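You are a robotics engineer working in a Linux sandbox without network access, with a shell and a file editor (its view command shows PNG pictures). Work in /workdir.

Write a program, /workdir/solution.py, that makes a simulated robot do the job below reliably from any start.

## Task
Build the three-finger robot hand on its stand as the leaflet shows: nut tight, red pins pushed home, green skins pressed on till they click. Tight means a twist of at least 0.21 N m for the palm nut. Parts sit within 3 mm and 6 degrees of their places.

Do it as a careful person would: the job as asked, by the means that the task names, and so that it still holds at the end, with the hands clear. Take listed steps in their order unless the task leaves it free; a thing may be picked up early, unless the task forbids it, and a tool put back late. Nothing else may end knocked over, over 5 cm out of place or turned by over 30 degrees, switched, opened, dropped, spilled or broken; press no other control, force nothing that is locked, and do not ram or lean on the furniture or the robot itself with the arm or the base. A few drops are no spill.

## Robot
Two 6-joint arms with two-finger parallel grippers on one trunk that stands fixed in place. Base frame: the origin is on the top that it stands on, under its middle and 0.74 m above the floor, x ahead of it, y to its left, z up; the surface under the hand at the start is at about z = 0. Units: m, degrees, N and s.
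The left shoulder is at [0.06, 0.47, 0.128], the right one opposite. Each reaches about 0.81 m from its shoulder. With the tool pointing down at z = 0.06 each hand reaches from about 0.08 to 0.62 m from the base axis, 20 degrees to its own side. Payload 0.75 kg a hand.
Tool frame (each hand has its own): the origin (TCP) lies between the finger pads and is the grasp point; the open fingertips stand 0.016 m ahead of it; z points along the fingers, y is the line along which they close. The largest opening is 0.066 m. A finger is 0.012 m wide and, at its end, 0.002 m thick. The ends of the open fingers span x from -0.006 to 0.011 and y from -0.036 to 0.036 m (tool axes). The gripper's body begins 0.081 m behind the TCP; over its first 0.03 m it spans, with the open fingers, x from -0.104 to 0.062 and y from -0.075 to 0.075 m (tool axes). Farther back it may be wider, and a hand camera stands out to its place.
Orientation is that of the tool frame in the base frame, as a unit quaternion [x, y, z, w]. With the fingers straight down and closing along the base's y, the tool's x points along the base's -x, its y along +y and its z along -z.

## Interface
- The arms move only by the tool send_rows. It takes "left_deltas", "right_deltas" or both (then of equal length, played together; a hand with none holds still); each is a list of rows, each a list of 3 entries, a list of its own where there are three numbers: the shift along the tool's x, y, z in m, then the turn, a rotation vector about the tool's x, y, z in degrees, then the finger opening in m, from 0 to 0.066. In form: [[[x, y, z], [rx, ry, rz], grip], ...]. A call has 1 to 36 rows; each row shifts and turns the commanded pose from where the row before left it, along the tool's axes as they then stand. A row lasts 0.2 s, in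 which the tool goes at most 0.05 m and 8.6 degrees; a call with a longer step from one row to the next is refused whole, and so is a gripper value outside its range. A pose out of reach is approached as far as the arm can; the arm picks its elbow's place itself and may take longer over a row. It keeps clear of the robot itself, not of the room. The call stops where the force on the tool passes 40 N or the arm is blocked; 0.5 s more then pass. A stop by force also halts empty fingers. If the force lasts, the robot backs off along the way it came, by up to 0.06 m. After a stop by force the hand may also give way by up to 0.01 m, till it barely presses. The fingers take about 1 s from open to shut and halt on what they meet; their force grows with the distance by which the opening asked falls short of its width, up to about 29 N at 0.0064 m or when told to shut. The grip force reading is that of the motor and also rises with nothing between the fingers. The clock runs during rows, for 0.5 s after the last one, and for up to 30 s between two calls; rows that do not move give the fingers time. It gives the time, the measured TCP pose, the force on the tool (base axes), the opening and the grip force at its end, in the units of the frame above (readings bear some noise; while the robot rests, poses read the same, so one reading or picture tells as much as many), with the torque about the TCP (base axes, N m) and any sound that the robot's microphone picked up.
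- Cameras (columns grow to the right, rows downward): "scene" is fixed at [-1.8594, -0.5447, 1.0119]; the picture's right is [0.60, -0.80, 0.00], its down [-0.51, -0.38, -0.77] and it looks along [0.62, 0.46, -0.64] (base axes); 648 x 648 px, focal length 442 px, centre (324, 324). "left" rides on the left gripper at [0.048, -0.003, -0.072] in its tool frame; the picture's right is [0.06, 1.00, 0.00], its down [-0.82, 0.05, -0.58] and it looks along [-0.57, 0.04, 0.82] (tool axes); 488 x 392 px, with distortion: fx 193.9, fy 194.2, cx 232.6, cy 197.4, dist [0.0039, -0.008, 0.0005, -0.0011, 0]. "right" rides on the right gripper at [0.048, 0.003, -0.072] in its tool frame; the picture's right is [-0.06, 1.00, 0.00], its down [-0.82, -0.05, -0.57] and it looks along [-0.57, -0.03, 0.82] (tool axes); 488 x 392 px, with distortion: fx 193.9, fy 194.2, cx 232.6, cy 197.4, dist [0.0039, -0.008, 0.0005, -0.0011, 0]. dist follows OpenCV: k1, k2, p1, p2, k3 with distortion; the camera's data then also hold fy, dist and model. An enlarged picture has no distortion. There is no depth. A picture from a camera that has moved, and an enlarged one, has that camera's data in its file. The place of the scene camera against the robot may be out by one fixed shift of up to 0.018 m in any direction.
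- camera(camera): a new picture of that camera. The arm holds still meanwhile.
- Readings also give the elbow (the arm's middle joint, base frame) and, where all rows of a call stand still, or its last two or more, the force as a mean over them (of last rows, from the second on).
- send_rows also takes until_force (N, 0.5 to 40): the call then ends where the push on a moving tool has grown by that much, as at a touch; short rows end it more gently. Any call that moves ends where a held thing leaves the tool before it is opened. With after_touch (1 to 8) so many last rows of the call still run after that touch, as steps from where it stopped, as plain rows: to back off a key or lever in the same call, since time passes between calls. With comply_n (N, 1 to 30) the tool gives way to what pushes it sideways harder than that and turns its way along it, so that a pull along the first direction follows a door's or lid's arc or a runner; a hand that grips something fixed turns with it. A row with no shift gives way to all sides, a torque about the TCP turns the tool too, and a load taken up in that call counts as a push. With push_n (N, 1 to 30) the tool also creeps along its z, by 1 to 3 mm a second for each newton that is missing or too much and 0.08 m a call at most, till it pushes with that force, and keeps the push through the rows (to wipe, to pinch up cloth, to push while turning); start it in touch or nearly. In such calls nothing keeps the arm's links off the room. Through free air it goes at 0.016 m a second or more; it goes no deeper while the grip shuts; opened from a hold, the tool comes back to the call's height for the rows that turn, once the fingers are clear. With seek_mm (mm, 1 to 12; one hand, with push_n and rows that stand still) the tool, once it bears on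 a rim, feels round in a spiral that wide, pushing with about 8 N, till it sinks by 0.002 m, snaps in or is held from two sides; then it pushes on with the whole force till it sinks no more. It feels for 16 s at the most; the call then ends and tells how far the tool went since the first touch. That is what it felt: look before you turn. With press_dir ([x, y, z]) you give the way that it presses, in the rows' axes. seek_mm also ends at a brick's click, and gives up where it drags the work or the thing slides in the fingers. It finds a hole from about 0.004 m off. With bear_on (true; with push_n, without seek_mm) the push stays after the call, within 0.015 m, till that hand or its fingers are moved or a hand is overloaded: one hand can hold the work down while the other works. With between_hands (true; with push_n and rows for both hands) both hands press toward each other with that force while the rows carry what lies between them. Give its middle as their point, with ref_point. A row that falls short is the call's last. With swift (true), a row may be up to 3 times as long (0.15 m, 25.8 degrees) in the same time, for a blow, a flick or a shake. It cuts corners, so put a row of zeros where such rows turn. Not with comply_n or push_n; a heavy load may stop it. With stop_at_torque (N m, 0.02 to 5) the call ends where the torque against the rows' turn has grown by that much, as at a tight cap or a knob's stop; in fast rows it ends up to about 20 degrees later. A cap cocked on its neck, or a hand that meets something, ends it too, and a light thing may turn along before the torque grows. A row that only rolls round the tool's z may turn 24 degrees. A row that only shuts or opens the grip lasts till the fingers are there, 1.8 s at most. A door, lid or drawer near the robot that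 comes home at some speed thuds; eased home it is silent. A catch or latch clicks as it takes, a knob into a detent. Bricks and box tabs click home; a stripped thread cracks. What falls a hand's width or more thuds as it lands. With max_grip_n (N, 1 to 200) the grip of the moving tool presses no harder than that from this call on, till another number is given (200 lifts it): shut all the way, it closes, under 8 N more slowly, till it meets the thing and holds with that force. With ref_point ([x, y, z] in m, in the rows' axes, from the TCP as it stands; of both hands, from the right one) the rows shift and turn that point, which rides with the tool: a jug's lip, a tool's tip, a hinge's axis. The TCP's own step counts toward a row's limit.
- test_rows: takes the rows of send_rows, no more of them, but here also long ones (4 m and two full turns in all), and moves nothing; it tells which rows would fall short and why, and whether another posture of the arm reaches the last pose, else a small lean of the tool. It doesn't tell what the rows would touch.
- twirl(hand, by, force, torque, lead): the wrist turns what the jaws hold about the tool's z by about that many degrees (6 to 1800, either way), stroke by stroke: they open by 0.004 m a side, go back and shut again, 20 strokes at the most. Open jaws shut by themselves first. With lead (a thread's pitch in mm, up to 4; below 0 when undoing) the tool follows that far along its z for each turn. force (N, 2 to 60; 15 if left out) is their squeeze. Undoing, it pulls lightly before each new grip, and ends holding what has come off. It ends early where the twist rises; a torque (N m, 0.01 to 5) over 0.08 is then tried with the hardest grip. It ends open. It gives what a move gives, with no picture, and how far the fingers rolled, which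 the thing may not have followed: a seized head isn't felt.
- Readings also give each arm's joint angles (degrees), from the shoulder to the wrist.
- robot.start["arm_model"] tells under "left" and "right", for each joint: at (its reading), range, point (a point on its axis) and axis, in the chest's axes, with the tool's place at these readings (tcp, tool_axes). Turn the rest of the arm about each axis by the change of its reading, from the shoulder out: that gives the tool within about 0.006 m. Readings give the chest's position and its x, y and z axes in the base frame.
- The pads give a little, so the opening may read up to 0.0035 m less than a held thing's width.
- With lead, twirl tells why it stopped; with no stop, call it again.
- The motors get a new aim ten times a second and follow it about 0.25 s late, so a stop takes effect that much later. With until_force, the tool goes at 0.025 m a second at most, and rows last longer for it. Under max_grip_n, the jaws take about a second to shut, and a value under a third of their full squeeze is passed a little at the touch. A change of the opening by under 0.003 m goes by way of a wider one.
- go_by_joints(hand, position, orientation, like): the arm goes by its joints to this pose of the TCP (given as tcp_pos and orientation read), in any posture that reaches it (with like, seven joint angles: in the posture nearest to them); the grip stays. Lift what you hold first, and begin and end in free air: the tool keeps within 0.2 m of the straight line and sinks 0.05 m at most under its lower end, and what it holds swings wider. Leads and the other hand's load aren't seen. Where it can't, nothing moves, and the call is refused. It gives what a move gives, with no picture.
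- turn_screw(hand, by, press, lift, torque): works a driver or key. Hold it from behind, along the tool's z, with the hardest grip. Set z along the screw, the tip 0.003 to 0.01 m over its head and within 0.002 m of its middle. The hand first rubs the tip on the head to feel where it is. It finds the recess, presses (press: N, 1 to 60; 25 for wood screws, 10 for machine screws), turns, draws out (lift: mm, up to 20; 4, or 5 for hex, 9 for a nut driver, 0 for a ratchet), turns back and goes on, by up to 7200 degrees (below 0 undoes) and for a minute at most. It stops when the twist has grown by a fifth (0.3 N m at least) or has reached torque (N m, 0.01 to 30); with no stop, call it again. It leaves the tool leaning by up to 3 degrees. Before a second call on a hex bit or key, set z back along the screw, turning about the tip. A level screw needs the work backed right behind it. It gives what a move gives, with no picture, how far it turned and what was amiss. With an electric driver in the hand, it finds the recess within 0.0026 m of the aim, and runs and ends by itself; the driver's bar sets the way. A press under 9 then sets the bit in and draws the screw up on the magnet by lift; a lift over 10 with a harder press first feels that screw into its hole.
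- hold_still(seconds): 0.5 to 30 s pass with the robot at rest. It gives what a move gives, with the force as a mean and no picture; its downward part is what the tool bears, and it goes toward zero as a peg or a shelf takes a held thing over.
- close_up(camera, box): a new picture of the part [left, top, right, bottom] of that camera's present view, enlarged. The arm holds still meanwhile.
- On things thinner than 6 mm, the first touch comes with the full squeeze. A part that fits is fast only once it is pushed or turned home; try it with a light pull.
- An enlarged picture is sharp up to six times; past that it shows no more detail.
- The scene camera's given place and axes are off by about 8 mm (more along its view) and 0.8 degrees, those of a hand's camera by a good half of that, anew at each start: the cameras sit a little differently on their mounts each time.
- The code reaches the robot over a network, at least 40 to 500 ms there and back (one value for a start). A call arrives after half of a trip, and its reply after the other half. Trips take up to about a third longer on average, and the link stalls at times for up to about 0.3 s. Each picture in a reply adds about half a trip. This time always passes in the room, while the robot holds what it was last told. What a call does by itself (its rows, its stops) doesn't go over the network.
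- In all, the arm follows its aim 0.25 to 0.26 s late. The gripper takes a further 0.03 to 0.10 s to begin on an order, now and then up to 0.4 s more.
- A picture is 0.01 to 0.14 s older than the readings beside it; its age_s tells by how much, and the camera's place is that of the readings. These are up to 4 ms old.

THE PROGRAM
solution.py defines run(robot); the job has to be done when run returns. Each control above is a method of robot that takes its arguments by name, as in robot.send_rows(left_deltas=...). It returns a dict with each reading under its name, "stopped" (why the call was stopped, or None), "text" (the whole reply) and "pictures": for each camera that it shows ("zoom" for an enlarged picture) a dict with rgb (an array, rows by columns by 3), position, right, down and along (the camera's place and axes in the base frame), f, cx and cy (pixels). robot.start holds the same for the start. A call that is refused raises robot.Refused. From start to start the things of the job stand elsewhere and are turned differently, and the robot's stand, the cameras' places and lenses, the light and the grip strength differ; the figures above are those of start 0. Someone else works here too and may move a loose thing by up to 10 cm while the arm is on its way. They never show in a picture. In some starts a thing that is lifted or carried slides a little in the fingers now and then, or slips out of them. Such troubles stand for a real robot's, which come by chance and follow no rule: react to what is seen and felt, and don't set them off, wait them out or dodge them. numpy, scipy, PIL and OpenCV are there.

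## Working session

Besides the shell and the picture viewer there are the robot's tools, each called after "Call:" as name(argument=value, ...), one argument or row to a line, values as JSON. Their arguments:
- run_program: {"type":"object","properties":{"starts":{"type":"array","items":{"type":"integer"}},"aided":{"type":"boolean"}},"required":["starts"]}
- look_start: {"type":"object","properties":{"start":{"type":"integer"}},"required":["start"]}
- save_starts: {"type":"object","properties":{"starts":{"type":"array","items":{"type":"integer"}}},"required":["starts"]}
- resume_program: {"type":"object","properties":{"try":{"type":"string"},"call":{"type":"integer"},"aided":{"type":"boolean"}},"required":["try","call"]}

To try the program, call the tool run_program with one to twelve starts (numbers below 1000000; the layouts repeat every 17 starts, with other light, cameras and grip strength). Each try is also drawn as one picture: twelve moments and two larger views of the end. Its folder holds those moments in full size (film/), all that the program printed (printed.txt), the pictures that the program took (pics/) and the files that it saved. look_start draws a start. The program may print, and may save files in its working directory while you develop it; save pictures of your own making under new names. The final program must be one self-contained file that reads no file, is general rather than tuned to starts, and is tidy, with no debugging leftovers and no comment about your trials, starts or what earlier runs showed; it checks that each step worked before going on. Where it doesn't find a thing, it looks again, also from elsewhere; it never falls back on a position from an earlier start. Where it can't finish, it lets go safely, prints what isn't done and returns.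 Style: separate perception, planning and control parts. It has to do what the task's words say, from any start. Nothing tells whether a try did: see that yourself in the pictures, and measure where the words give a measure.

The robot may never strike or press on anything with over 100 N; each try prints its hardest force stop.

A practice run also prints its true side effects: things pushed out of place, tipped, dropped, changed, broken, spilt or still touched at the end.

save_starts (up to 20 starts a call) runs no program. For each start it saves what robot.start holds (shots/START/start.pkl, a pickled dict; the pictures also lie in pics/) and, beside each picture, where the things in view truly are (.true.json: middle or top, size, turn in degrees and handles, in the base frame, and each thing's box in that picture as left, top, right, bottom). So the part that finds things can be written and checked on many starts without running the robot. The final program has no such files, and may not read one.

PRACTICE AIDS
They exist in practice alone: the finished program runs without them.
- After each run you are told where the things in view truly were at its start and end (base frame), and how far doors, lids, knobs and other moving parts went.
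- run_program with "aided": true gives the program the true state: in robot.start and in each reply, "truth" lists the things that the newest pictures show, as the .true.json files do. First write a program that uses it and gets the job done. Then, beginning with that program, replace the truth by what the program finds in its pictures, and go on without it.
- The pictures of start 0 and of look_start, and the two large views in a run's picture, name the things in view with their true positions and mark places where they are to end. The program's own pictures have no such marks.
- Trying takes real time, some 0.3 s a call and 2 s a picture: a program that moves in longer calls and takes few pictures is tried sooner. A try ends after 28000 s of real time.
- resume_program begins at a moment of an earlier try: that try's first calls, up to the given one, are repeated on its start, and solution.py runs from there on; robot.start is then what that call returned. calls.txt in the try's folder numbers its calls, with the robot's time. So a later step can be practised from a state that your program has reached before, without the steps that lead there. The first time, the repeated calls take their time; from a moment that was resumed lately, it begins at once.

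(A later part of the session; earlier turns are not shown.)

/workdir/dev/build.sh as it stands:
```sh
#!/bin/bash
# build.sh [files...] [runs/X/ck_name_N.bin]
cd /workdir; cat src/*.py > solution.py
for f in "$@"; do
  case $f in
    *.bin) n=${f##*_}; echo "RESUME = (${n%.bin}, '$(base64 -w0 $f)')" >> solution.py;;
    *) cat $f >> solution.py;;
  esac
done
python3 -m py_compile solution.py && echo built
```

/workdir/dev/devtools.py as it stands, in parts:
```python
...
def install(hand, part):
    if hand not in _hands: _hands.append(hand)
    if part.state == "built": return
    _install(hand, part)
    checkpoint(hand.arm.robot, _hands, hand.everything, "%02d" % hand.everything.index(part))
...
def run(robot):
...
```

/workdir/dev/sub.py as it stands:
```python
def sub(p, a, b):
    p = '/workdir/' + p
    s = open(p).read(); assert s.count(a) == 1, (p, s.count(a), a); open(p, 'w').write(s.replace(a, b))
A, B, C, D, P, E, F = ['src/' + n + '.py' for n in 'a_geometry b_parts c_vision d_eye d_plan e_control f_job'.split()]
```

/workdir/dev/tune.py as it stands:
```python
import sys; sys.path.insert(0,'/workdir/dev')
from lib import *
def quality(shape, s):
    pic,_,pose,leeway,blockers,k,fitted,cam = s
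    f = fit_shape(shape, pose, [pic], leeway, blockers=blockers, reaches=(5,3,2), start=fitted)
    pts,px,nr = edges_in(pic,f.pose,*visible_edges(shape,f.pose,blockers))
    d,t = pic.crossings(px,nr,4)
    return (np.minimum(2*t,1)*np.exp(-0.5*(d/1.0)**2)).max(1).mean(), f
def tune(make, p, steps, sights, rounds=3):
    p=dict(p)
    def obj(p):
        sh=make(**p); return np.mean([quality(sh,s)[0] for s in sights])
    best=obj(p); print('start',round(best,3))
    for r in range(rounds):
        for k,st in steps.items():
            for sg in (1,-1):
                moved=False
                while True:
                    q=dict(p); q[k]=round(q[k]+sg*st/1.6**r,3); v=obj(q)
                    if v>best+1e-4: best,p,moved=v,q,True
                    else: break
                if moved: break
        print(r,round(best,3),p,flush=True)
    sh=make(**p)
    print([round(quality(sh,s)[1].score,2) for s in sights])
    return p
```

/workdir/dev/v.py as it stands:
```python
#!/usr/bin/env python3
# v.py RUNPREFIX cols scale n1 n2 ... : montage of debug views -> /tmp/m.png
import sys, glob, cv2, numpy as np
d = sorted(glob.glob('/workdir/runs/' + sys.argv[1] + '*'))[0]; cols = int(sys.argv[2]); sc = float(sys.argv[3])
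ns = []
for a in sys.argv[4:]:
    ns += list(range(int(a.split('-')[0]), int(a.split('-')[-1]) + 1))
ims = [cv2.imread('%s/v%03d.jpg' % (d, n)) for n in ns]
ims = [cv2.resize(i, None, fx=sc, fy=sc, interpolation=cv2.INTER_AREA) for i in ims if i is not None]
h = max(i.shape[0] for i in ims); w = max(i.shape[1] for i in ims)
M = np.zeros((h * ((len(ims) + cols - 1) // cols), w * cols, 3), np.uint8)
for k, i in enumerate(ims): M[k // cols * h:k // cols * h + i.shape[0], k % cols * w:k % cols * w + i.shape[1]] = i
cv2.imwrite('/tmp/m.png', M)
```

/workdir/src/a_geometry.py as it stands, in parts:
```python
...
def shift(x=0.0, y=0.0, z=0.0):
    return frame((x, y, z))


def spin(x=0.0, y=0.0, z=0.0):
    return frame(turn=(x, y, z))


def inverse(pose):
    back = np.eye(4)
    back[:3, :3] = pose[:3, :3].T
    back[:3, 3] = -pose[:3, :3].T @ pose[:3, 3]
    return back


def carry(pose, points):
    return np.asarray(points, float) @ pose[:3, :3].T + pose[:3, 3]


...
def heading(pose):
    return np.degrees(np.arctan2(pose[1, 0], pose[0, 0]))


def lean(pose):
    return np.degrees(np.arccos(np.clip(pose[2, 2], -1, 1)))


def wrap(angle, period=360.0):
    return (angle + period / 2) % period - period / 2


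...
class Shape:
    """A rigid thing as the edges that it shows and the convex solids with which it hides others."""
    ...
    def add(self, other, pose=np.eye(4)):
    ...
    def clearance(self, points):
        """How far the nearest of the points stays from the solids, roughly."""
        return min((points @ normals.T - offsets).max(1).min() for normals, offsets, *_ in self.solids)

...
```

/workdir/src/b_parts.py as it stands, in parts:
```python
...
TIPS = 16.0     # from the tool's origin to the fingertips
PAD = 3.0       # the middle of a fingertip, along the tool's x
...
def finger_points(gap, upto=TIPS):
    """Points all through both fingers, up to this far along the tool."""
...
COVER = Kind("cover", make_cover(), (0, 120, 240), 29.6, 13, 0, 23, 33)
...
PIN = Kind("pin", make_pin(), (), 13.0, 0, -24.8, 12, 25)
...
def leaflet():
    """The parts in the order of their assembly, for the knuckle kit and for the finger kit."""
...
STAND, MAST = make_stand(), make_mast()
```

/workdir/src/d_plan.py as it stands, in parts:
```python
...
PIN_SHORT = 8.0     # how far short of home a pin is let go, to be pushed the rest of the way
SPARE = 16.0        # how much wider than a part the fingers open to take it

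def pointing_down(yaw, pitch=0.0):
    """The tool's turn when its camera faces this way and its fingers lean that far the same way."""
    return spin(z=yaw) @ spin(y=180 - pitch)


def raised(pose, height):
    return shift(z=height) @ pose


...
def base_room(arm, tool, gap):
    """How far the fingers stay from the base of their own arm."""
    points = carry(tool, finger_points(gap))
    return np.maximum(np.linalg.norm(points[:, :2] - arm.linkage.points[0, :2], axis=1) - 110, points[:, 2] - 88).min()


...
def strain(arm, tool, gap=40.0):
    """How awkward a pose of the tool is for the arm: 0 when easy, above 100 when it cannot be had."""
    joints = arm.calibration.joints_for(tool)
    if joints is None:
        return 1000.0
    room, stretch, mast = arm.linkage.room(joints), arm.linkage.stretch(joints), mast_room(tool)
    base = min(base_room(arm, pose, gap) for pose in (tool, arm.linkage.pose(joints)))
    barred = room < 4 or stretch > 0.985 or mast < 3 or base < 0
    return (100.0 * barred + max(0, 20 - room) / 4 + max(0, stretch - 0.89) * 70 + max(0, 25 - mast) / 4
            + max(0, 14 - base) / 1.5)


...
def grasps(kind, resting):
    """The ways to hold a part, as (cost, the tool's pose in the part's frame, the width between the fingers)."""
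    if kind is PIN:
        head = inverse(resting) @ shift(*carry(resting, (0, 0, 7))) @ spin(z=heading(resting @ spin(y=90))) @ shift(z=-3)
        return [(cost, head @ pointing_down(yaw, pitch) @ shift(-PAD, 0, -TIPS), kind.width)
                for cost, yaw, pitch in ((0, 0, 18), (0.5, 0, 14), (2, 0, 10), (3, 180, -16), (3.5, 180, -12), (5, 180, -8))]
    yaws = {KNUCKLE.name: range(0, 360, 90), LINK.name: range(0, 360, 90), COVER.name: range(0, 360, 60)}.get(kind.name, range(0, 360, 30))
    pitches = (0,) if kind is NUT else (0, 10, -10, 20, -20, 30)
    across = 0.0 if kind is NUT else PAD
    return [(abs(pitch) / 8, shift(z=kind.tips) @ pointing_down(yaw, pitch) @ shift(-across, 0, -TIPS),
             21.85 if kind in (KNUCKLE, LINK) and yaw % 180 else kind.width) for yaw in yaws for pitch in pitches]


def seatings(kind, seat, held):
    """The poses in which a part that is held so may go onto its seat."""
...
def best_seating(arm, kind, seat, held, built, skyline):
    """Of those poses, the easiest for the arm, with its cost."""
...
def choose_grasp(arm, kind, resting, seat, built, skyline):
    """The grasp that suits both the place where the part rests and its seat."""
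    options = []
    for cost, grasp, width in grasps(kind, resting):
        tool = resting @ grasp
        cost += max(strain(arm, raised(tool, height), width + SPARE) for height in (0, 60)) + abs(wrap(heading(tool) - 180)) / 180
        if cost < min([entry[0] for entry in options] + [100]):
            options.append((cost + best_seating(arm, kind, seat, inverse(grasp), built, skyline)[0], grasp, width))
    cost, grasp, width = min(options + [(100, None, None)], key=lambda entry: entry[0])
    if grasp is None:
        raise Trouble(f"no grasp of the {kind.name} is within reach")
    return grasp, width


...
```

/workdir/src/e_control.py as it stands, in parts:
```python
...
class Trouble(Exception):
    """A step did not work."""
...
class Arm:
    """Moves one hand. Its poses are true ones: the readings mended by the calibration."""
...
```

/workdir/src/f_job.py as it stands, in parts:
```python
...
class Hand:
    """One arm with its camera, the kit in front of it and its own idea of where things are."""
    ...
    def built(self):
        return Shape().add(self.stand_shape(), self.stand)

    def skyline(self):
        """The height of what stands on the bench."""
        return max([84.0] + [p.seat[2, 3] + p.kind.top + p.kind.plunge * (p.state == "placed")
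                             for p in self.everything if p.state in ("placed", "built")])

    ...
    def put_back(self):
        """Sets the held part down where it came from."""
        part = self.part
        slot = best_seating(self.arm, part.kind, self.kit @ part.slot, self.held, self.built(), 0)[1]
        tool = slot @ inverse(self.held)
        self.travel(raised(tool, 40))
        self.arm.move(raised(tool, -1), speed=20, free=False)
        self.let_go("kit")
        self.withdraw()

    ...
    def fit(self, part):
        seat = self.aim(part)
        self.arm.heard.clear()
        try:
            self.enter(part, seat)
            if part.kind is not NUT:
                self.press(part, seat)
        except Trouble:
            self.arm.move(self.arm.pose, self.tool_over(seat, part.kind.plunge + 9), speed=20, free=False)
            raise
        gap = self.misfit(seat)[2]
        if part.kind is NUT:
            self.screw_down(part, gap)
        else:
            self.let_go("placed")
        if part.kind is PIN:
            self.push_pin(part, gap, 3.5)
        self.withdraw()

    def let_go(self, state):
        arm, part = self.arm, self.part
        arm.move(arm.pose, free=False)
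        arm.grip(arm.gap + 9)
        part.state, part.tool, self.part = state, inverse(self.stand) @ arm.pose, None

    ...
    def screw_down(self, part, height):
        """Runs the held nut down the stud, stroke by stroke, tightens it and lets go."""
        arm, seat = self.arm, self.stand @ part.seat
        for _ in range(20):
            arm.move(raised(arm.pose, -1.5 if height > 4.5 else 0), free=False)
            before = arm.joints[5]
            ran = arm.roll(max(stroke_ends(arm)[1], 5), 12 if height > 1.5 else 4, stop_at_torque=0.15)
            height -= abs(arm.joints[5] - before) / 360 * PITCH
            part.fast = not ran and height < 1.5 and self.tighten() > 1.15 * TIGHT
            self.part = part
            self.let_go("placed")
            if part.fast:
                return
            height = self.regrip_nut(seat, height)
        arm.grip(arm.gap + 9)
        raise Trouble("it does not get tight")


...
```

```bash
cd /workdir && python3 - <<'E'
import sys; sys.path.insert(0,'/workdir/dev')
from sub import *
sub(F,'''    def let_go(self, state):
        arm, part = self.arm, self.part
''','''    def let_go(self, part, state):
        arm = self.arm
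''')
sub(F,'''        self.let_go("kit")''','''        self.let_go(part, "kit")''')
sub(F,'''            self.part = part
            self.let_go("placed")''','''            self.let_go(part, "placed")''')
sub(F,'''            self.let_go("placed")''','''            self.let_go(part, "placed")''')
E
cat > dev/plantest.py <<'E'
import sys, json, time; sys.path.insert(0,'/workdir/dev')
from lib import *
class R: pass
def layout(n):
    r=R(); r.start=pickle.load(open('/workdir/shots/%d/start.pkl'%n,'rb'))
    th=[]
    for c in ('scene','left','right'): th+=json.load(open('/workdir/shots/%d/pics/000_%s.true.json'%(n,c)))['things']
    g=lambda name:[t for t in th if t['name']==name]
    P=lambda t:shift(t['centre'][0]*1000,t['centre'][1]*1000)@spin(z=t['yaw'])
    st=P(g('palm stand')[0])@spin(z=90)
    A=P(g('palm cover')[0])@shift(38,-38.2)
    if g('finger kit board'): Bk=P(g('finger kit board')[0])
    else:
        ls=sorted(g('finger link'),key=lambda t:t['centre'][1]); Bk=P(ls[-1])@shift(62,-80)
    return r,st,A,Bk
if __name__=='__main__':
  for n in map(int,sys.argv[1:]):
    r,st,A,Bk=layout(n)
    palm,digits=leaflet(); parts=palm+digits
    out=[]; t0=time.time()
    for side,kit,share in (('left',A,palm),('right',Bk,digits)):
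        h=Hand.__new__(Hand); h.arm=Arm(r,side); h.everything=parts; h.stand=st
        for p in share:
            try:
                g,w=choose_grasp(h.arm,p.kind,kit@p.slot,st@p.seat,h.built(),h.skyline())
                tool=kit@p.slot@g
                c,seat=best_seating(h.arm,p.kind,st@p.seat,inverse(g),h.built(),h.skyline())
                s=strain(h.arm,tool,w+SPARE)
                out.append('%s%d/%d%s'%(p.kind.name[:2],s,c,'(%d,%d)'%(180-lean(tool),base_room(h.arm,tool,w+SPARE)) if s>1 else '(%d)'%(180-lean(tool)) if lean(tool)<179 else ''))
            except Trouble: out.append(p.kind.name+' NONE')
            p.state='built'
    print(n,Bk[:2,3].round(),' '.join(out),'%.0fs'%(time.time()-t0),flush=True)
E
(python3 dev/plantest.py 0 1 2 3 4 5 6 7 8 > /tmp/o1 2>&1 &) ; python3 dev/plantest.py 9 10 11 12 13 14 15 16; sleep 10; cat /tmp/o1
```

```text
9 [ 133. -273.] kn0/0(10) kn0/0 kn0/0(10) co0/5(30) nu0/0 li0/0 li0/2(10) li0/0 pi0/5(8) pi0/0(18) pin NONE co0/0 co0/1(10) co0/0(19) sk0/0 sk0/1(10) sk0/0(19) 50s
10 [ 143. -266.] kn0/1(20) kn0/0(10) kn0/1(30) co0/5(30) nu0/4 li0/0 li0/0 li0/0 pi0/4(14) pi0/0(18) pi8/1(14,0) co0/0 co0/0 co0/0(10) sk0/0 sk0/0 sk0/0(19) 22s
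11 [ 125. -265.] kn0/1 kn0/0 kn0/1(20) co0/6(19) nu0/1 li0/0 li0/0 li0/0 pi0/5(14) pi0/0(18) pin NONE co0/0 co0/0 co0/0(10) sk0/0 sk0/0 sk0/0(10) 21s
12 [ 152. -268.] kn0/0(10) kn0/0 kn0/1(20) co0/5(30) nu0/2 li0/0 li0/0 li0/0 pi0/5(14) pi0/0(18) pi8/1(14,1) co0/0 co0/0 co0/0(10) sk0/0 sk0/0 sk0/0(10) 29s
13 [  92. -269.] kn0/0(10) kn0/0 kn0/0(10) co0/5(30) nu0/0 li0/0 li0/0(10) li0/0 pi0/2(12) pi0/0(18) pin NONE co0/0 co0/0(10) co0/0(10) sk0/0 sk0/0(10) sk0/0(10) 38s
14 [ 123. -275.] kn0/1(10) kn0/0 kn0/1(20) co0/7(20) nu0/1 li0/0 li0/1 li0/0 pi0/8(14) pi0/1(14) pin NONE co0/0 co0/0 co0/0(19) sk0/0 sk0/0 sk0/0(19) 24s
15 [ 130. -260.] kn0/2(10) kn0/0 kn0/1(10) co0/5(30) nu0/1 li0/0 li0/1 li0/0 pi0/6(14) pi0/1(14) pi9/1(14,0) co0/0 co0/0 co0/0(10) sk0/0 sk0/0 sk0/0(10) 28s
16 [ 115. -276.] kn0/0(10) kn0/0 kn0/1(20) co0/5(30) nu0/0 li0/0 li0/0(10) li0/0 pi0/8(14) pi0/0(18) pin NONE co0/0 co0/1 co0/0(20) sk0/0(10) sk0/1 sk0/0(20) 41s
0 [ 119. -262.] kn0/1(10) kn0/0 kn0/2(20) co0/5(30) nu0/3 li0/0 li0/0 li0/0 pi0/5(14) pi0/0(18) pin NONE co0/0 co0/0 co0/0(10) sk0/0 sk0/0 sk0/0(10) 24s
1 [ 145. -267.] kn0/1(10) kn0/1 kn0/1(20) co0/5(30) nu0/3 li0/0 li0/0 li0/0 pi0/4(14) pi0/0(18) pi8/2(10,1) co0/0 co0/0 co0/0(10) sk0/0 sk0/0 sk0/0(10) 25s
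2 [ 141. -272.] kn0/0(10) kn0/0 kn0/1(20) co0/5(30) nu0/2 li0/0 li0/0 li0/0 pi0/7(14) pi0/0(18) pin NONE co0/0 co0/0 co0/0(10) sk0/1 sk0/0 sk0/0(10) 28s
3 [ 126. -266.] kn0/0 kn0/0 kn0/0(10) co0/5(30) nu0/0 li0/0 li0/0(10) li0/0 pi0/6(8) pi0/3(14) pin NONE co0/0 co0/0(10) co0/0(10) sk0/0 sk0/0(10) sk0/0(10) 37s
4 [ 100. -267.] kn0/1(10) kn0/0 kn0/1(20) co0/7(20) nu0/1 li0/0 li0/0 li0/0 pi0/8(14) pi0/2(14) pin NONE co0/0 co0/0 co0/0(10) sk0/0 sk0/0 sk0/0(10) 22s
5 [ 126. -266.] kn0/0(10) kn0/0 kn0/1(20) co0/5(30) nu0/1 li0/0 li0/0(10) li0/0 pi0/7(14) pi0/0(18) pin NONE co0/0 co0/0 co0/0(10) sk0/1 sk0/0 sk0/0(10) 34s
6 [ 149. -277.] kn0/1 kn0/0 kn0/1(10) co0/7(19) nu0/0 li0/0 li0/0(10) li0/0 pi0/9(14) pi0/1(14) pin NONE co0/0 co0/1 co0/0(10) sk0/0 sk0/1 sk0/0(19) 29s
7 [ 118. -265.] kn0/1(19) kn0/0 kn0/0(10) co0/5(30) nu0/1 li0/0 li0/1(10) li0/0 pi0/4(8) pi0/0(18) pin NONE co0/0 co0/0(10) co0/0(10) sk0/0 sk0/0(10) sk0/0(10) 33s
```

```bash
cd /workdir && cat > /tmp/t3.py <<'E'
import sys; sys.path.insert(0,'/workdir/dev')
from plantest import *
palm,digits=leaflet(); parts=palm+digits
for p in parts[:8]: p.state='built'
sh=Shape().add(STAND)
for p in parts[:8]: sh.add(p.kind.shape,p.seat)
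p=digits[5]
def gr(resting,pitch,roll=0):
    head = inverse(resting) @ shift(*carry(resting, (0, 0, 7))) @ spin(z=heading(resting @ spin(y=90))) @ spin(x=roll)@ shift(z=-3)
    return head @ pointing_down(0, pitch) @ shift(-PAD, 0, -TIPS)
ps=(18,14,10,5,0,-5,-10)
for n in (13,4,16,7,14,9,1):
    r,st,A,Bk=layout(n); arm=Arm(r,'right')
    rest=Bk@p.slot
    print(n,rest[:2,3].round(),[[round(base_room(arm,rest@gr(rest,pi,ro),23)) for pi in ps] for ro in (0,-15,15)])
for pi in ps:
    g=gr(rest,pi); seat=seatings(PIN,p.seat,inverse(g))[8]
    print(pi,[(gap,round(sh.clearance(carry(seat@shift(z=gap)@g,finger_points(o,4))),1)) for o in (12,21) for gap in (5,8,11,14,17,20)])
E
python3 /tmp/t3.py | sed 's/np.float64//g'
```

```text
13 [ 109. -331.] [[-11, -11, -11, -10, -9, -8, -6], [3, 4, 5, 6, 7, 9, 10], [-25, -25, -26, -23, -22, -21, -20]]
4 [ 117. -329.] [[-9, -9, -9, -8, -7, -5, -3], [5, 6, 7, 9, 10, 12, 14], [-23, -23, -23, -23, -20, -17, -16]]
16 [ 132. -338.] [[-17, -16, -14, -11, -9, -7, -4], [-2, 0, 1, 3, 6, 8, 11], [-29, -29, -26, -23, -21, -19, -17]]
7 [ 137. -326.] [[-6, -5, -3, -1, 1, 4, 7], [9, 11, 13, 15, 18, 21, 23], [-20, -19, -17, -15, -13, -11, -7]]
14 [ 142. -336.] [[-15, -13, -11, -9, -6, -3, 1], [0, 2, 4, 7, 10, 13, 16], [-27, -26, -24, -22, -20, -16, -13]]
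9 [ 149. -335.] [[-9, -8, -6, -4, -1, 2, 5], [5, 7, 10, 12, 15, 18, 21], [-22, -21, -19, -18, -15, -12, -8]]
1 [ 161. -329.] [[0, 2, 4, 7, 10, 13, 17], [15, 17, 19, 23, 26, 29, 32], [-14, -12, -10, -7, -3, 0, 4]]
18 [(5, (7.8)), (8, (8.2)), (11, (7.6)), (14, (9.1)), (17, (10.5)), (20, (11.8)), (5, (5.0)), (8, (4.6)), (11, (5.2)), (14, (5.3)), (17, (6.8)), (20, (8.2))]
14 [(5, (5.3)), (8, (8.0)), (11, (8.0)), (14, (8.7)), (17, (8.3)), (20, (9.6)), (5, (5.0)), (8, (4.5)), (11, (5.3)), (14, (5.3)), (17, (4.6)), (20, (6.1))]
10 [(5, (1.4)), (8, (3.9)), (11, (6.6)), (14, (8.5)), (17, (8.8)), (20, (7.5)), (5, (3.3)), (8, (4.3)), (11, (5.3)), (14, (5.1)), (17, (4.9)), (20, (4.7))]
5 [(5, (-1.2)), (8, (-0.3)), (11, (1.8)), (14, (4.4)), (17, (6.6)), (20, (7.9)), (5, (2.1)), (8, (2.9)), (11, (3.8)), (14, (4.5)), (17, (4.6)), (20, (5.5))]
0 [(5, (-2.0)), (8, (-1.2)), (11, (-0.6)), (14, (-0.1)), (17, (2.1)), (20, (4.4)), (5, (1.7)), (8, (2.2)), (11, (2.9)), (14, (3.6)), (17, (4.0)), (20, (4.7))]
-5 [(5, (-2.4)), (8, (-2.0)), (11, (-1.2)), (14, (-0.9)), (17, (-0.5)), (20, (0.0)), (5, (1.4)), (8, (1.8)), (11, (2.2)), (14, (2.8)), (17, (3.3)), (20, (3.9))]
-10 [(5, (-2.8)), (8, (-2.4)), (11, (-2.0)), (14, (-1.5)), (17, (-0.9)), (20, (-0.6)), (5, (0.9)), (8, (1.4)), (11, (2.1)), (14, (2.5)), (17, (2.8)), (20, (3.3))]
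```

```bash
cd /workdir && python3 dev/v.py 020 3 0.8 42 43 4
```

```text
(no output)
```

View /tmp/m.png

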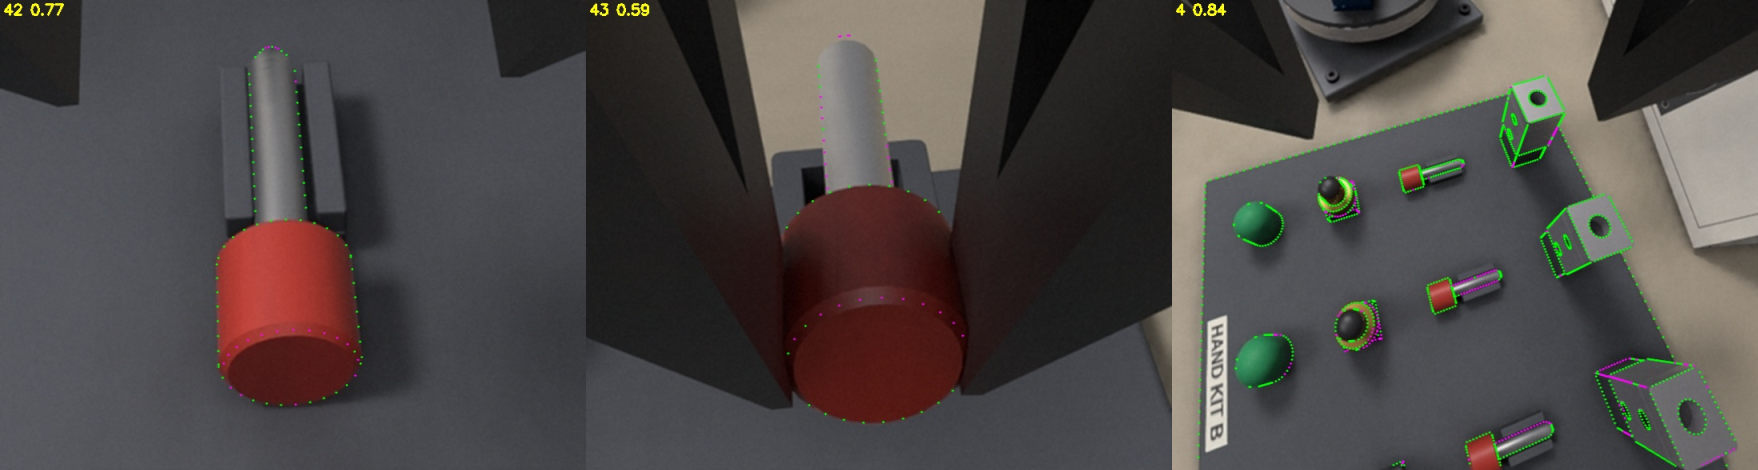

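```bash
cd /workdir && python3 - <<'E'
import sys; sys.path.insert(0,'/workdir/dev')
from sub import *
sub(P,'''@ spin(z=heading(resting @ spin(y=90))) @ shift(z=-3)
        return [(cost, head @ pointing_down(yaw, pitch) @ shift(-PAD, 0, -TIPS), kind.width)
                for cost, yaw, pitch in ((0, 0, 18), (0.5, 0, 14), (2, 0, 10), (3, 180, -16), (3.5, 180, -12), (5, 180, -8))]''',
'''@ spin(z=heading(resting @ spin(y=90)))
        ways = ((0, 0, 18), (0.5, 0, 14), (2, 0, 10), (3, 180, -16), (3.5, 180, -12), (5, 180, -8))
        return [(cost + roll ** 2 / 120, head @ spin(x=roll) @ shift(z=abs(roll) / 20 - 3) @ pointing_down(yaw, pitch)
                 @ shift(-PAD, 0, -TIPS), kind.width) for roll in (0, 10, -10, 16, -16, 22, -22) for cost, yaw, pitch in ways]''')
sub(P,"SPARE = 16.0 ","SPARE = 11.0 ")
sub(P,"base < 0","base < 1")
sub(P,"max(0, 14 - base) / 1.5","max(0, 10 - base) / 1.5")
# the cheapest grasps first, so that the dear ones need no seating
sub(P,'''    options = []
    for cost, grasp, width in grasps(kind, resting):
        tool = resting @ grasp
        cost += max(strain(arm, raised(tool, height), width + SPARE) for height in (0, 60)) + abs(wrap(heading(tool) - 180)) / 180
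        if cost < min([entry[0] for entry in options] + [100]):
            options.append((cost + best_seating(arm, kind, seat, inverse(grasp), built, skyline)[0], grasp, width))
    cost, grasp, width = min(options + [(100, None, None)], key=lambda entry: entry[0])
    if grasp is None:
        raise Trouble(f"no grasp of the {kind.name} is within reach")
    return grasp, width
''','''    options, best, least = [], None, 100
    for cost, grasp, width in grasps(kind, resting):
        tool = resting @ grasp
        cost += max(strain(arm, raised(tool, height), width + SPARE) for height in (0, 60))
        options.append((cost + abs(wrap(heading(tool) - 180)) / 180, grasp, width))
    for cost, grasp, width in sorted(options, key=lambda entry: entry[0]):
        if cost < least:
            cost += best_seating(arm, kind, seat, inverse(grasp), built, skyline)[0]
            if cost < least:
                best, least = (grasp, width), cost
    if best is None:
        raise Trouble("no grasp is within reach")
    return best
''')
E
(python3 dev/plantest.py 0 1 2 3 4 5 6 7 8 > /tmp/o1 2>&1 &) ; python3 dev/plantest.py 9 10 11 12 13 14 15 16 | cut -c1-200; sleep 30; cat /tmp/o1
```

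```text
9 [ 133. -273.] kn0/0(10) kn0/0 kn0/0(10) co0/5(30) nu0/0 li0/0 li0/2(10) li0/0 pi0/5(8) pi0/0(18) pi1/1(21,8) co0/0 co0/1(10) co0/0(10) sk0/0 sk0/1(10) sk0/0(10) 58s
10 [ 143. -266.] kn0/1(20) kn0/0(10) kn0/1(30) co0/5(30) nu0/4 li0/0 li0/0 li0/0 pi0/4(14) pi0/0(18) pi0/1(20) co0/0 co0/0 co0/0 sk0/0 sk0/0 sk1/0(10,8) 22s
11 [ 125. -265.] kn0/1 kn0/0 kn0/1(20) co0/6(19) nu0/1 li0/0 li0/0 li0/0 pi0/5(14) pi0/0(18) pi0/1(23) co0/0 co0/0 co0/0(10) sk0/0 sk0/0 sk0/0(10) 23s
12 [ 152. -268.] kn0/0(10) kn0/0 kn0/1(20) co0/5(30) nu0/2 li0/0 li0/0 li0/0 pi0/5(14) pi0/0(18) pi0/1(20) co0/0 co0/0 co0/0 sk0/0 sk0/0 sk0/0(10) 19s
13 [  92. -269.] kn0/0(10) kn0/0 kn0/0(10) co0/5(30) nu0/0 li0/0 li0/0(10) li0/0 pi0/2(12) pi0/0(18) pi0/1(28) co0/0 co0/0(10) co0/0(10) sk0/0 sk0/0(10) sk0/0(10) 28s
14 [ 123. -275.] kn0/1(10) kn0/0 kn0/1(20) co0/7(20) nu0/1 li0/0 li0/1 li0/0 pi0/8(14) pi0/1(14) pi0/1(25) co0/0 co0/0 co0/0(19) sk0/0 sk0/0 sk0/0(19) 22s
15 [ 130. -260.] kn0/2(10) kn0/0 kn0/1(10) co0/5(30) nu0/1 li0/0 li0/1 li0/0 pi0/6(14) pi0/1(14) pi0/1(20) co0/0 co0/0 co1/0(0,8) sk0/0 sk0/0 sk0/0 25s
16 [ 115. -276.] kn0/0(10) kn0/0 kn0/1(20) co0/5(30) nu0/0 li0/0 li0/0(10) li0/0 pi0/8(14) pi0/0(18) pi2/1(25,6) co0/0 co0/1 co0/0(20) sk0/0(10) sk0/1 sk0/0(20) 50s
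0 [ 119. -262.] kn0/1(10) kn0/0 kn0/2(20) co0/5(30) nu0/3 li0/0 li0/0 li0/0 pi0/5(14) pi0/0(18) pi0/1(17) co0/0 co0/0 co0/0(10) sk0/0 sk0/0 sk0/0(10) 26s
1 [ 145. -267.] kn0/1(10) kn0/1 kn0/1(20) co0/5(30) nu0/3 li0/0 li0/0 li0/0 pi0/4(14) pi0/0(18) pi0/1(17) co0/0 co0/0 co1/0(0,8) sk0/0 sk0/0 sk0/0(10) 22s
2 [ 141. -272.] kn0/0(10) kn0/0 kn0/1(20) co0/5(30) nu0/2 li0/0 li0/0 li0/0 pi0/7(14) pi0/0(18) pi0/1(23) co0/0 co0/0 co0/0(10) sk0/1 sk0/0 sk0/0(10) 38s
3 [ 126. -266.] kn0/0 kn0/0 kn0/0(10) co0/5(30) nu0/0 li0/0 li0/0(10) li0/0 pi0/6(8) pi0/3(14) pi0/1(23) co0/0 co0/0(10) co0/0(10) sk0/0 sk0/0(10) sk0/0(10) 51s
4 [ 100. -267.] kn0/1(10) kn0/0 kn0/1(20) co0/7(20) nu0/1 li0/0 li0/0 li0/0 pi0/8(14) pi0/2(14) pi0/1(28) co0/0 co0/0 co0/0(10) sk0/0 sk0/0 sk0/0(10) 22s
5 [ 126. -266.] kn0/0(10) kn0/0 kn0/1(20) co0/5(30) nu0/1 li0/0 li0/0(10) li0/0 pi0/7(14) pi0/0(18) pi0/1(23) co0/0 co0/0 co0/0(10) sk0/1 sk0/0 sk0/0(10) 33s
6 [ 149. -277.] kn0/1 kn0/0 kn0/1(10) co0/7(19) nu0/0 li0/0 li0/0(10) li0/0 pi0/9(14) pi0/1(14) pi0/1(21) co0/0 co0/1 co0/0(10) sk0/0 sk0/1 sk0/0(19) 34s
7 [ 118. -265.] kn0/1(19) kn0/0 kn0/0(10) co0/5(30) nu0/1 li0/0 li0/1(10) li0/0 pi0/4(8) pi0/0(18) pi0/1(23) co0/0 co0/0(10) co0/0(10) sk0/0 sk0/0(10) sk0/0(10) 42s
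```

```bash
cd /workdir && cat > /tmp/t3.py <<'E'
import sys; sys.path.insert(0,'/workdir/dev')
from plantest import *
palm,digits=leaflet(); parts=palm+digits
sh=Shape().add(STAND)
for p in parts[:3]: sh.add(p.kind.shape,p.seat)
for yaw in (0,60,30):
  print(yaw,[[round(sh.clearance(carry(palm[3].seat@shift(z=13)@pointing_down(yaw,pi)@shift(-PAD,0,-TIPS),finger_points(o,4))),1) for o in (29.6,37.6)] for pi in (0,10,20,30)])
sh.add(COVER.shape,palm[3].seat)
print('nut',[round(sh.clearance(carry(shift(z=73+6)@pointing_down(yaw,0)@shift(0,0,-TIPS),finger_points(38))),1) for yaw in range(0,120,10)])
E
python3 /tmp/t3.py | sed 's/np.float64//g'; grep -h "HELD\|AIMED" runs/016_start1/log.txt | tail -4
```

```text
0 [[(0.7), (-0.5)], [(-0.8), (-2.0)], [(-2.1), (-4.4)], [(-4.0), (-6.6)]]
60 [[(0.2), (-0.8)], [(1.8), (0.4)], [(3.6), (1.7)], [(5.1), (3.0)]]
30 [[(2.3), (0.0)], [(2.2), (-0.8)], [(1.3), (-1.7)], [(-0.7), (-1.9)]]
nut [(2.5), (2.5), (2.8), (4.1), (3.8), (4.3), (4.9), (4.3), (3.8), (4.1), (2.8), (2.5)]
AIMED [-0.32  0.49 11.65 -0.1   0.22  0.28]
HELD [   5.6     0.04   29.63   -0.09 -170.21   -0.47]
AIMED [-0.53  0.17 35.23  0.05 -0.03 -0.08]
AIMED [-0.18 -0.26 11.45 -0.17 -0.06  0.03]
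```

```bash
cd /workdir
dev/build.sh dev/devtools.py
```

```text
built
```

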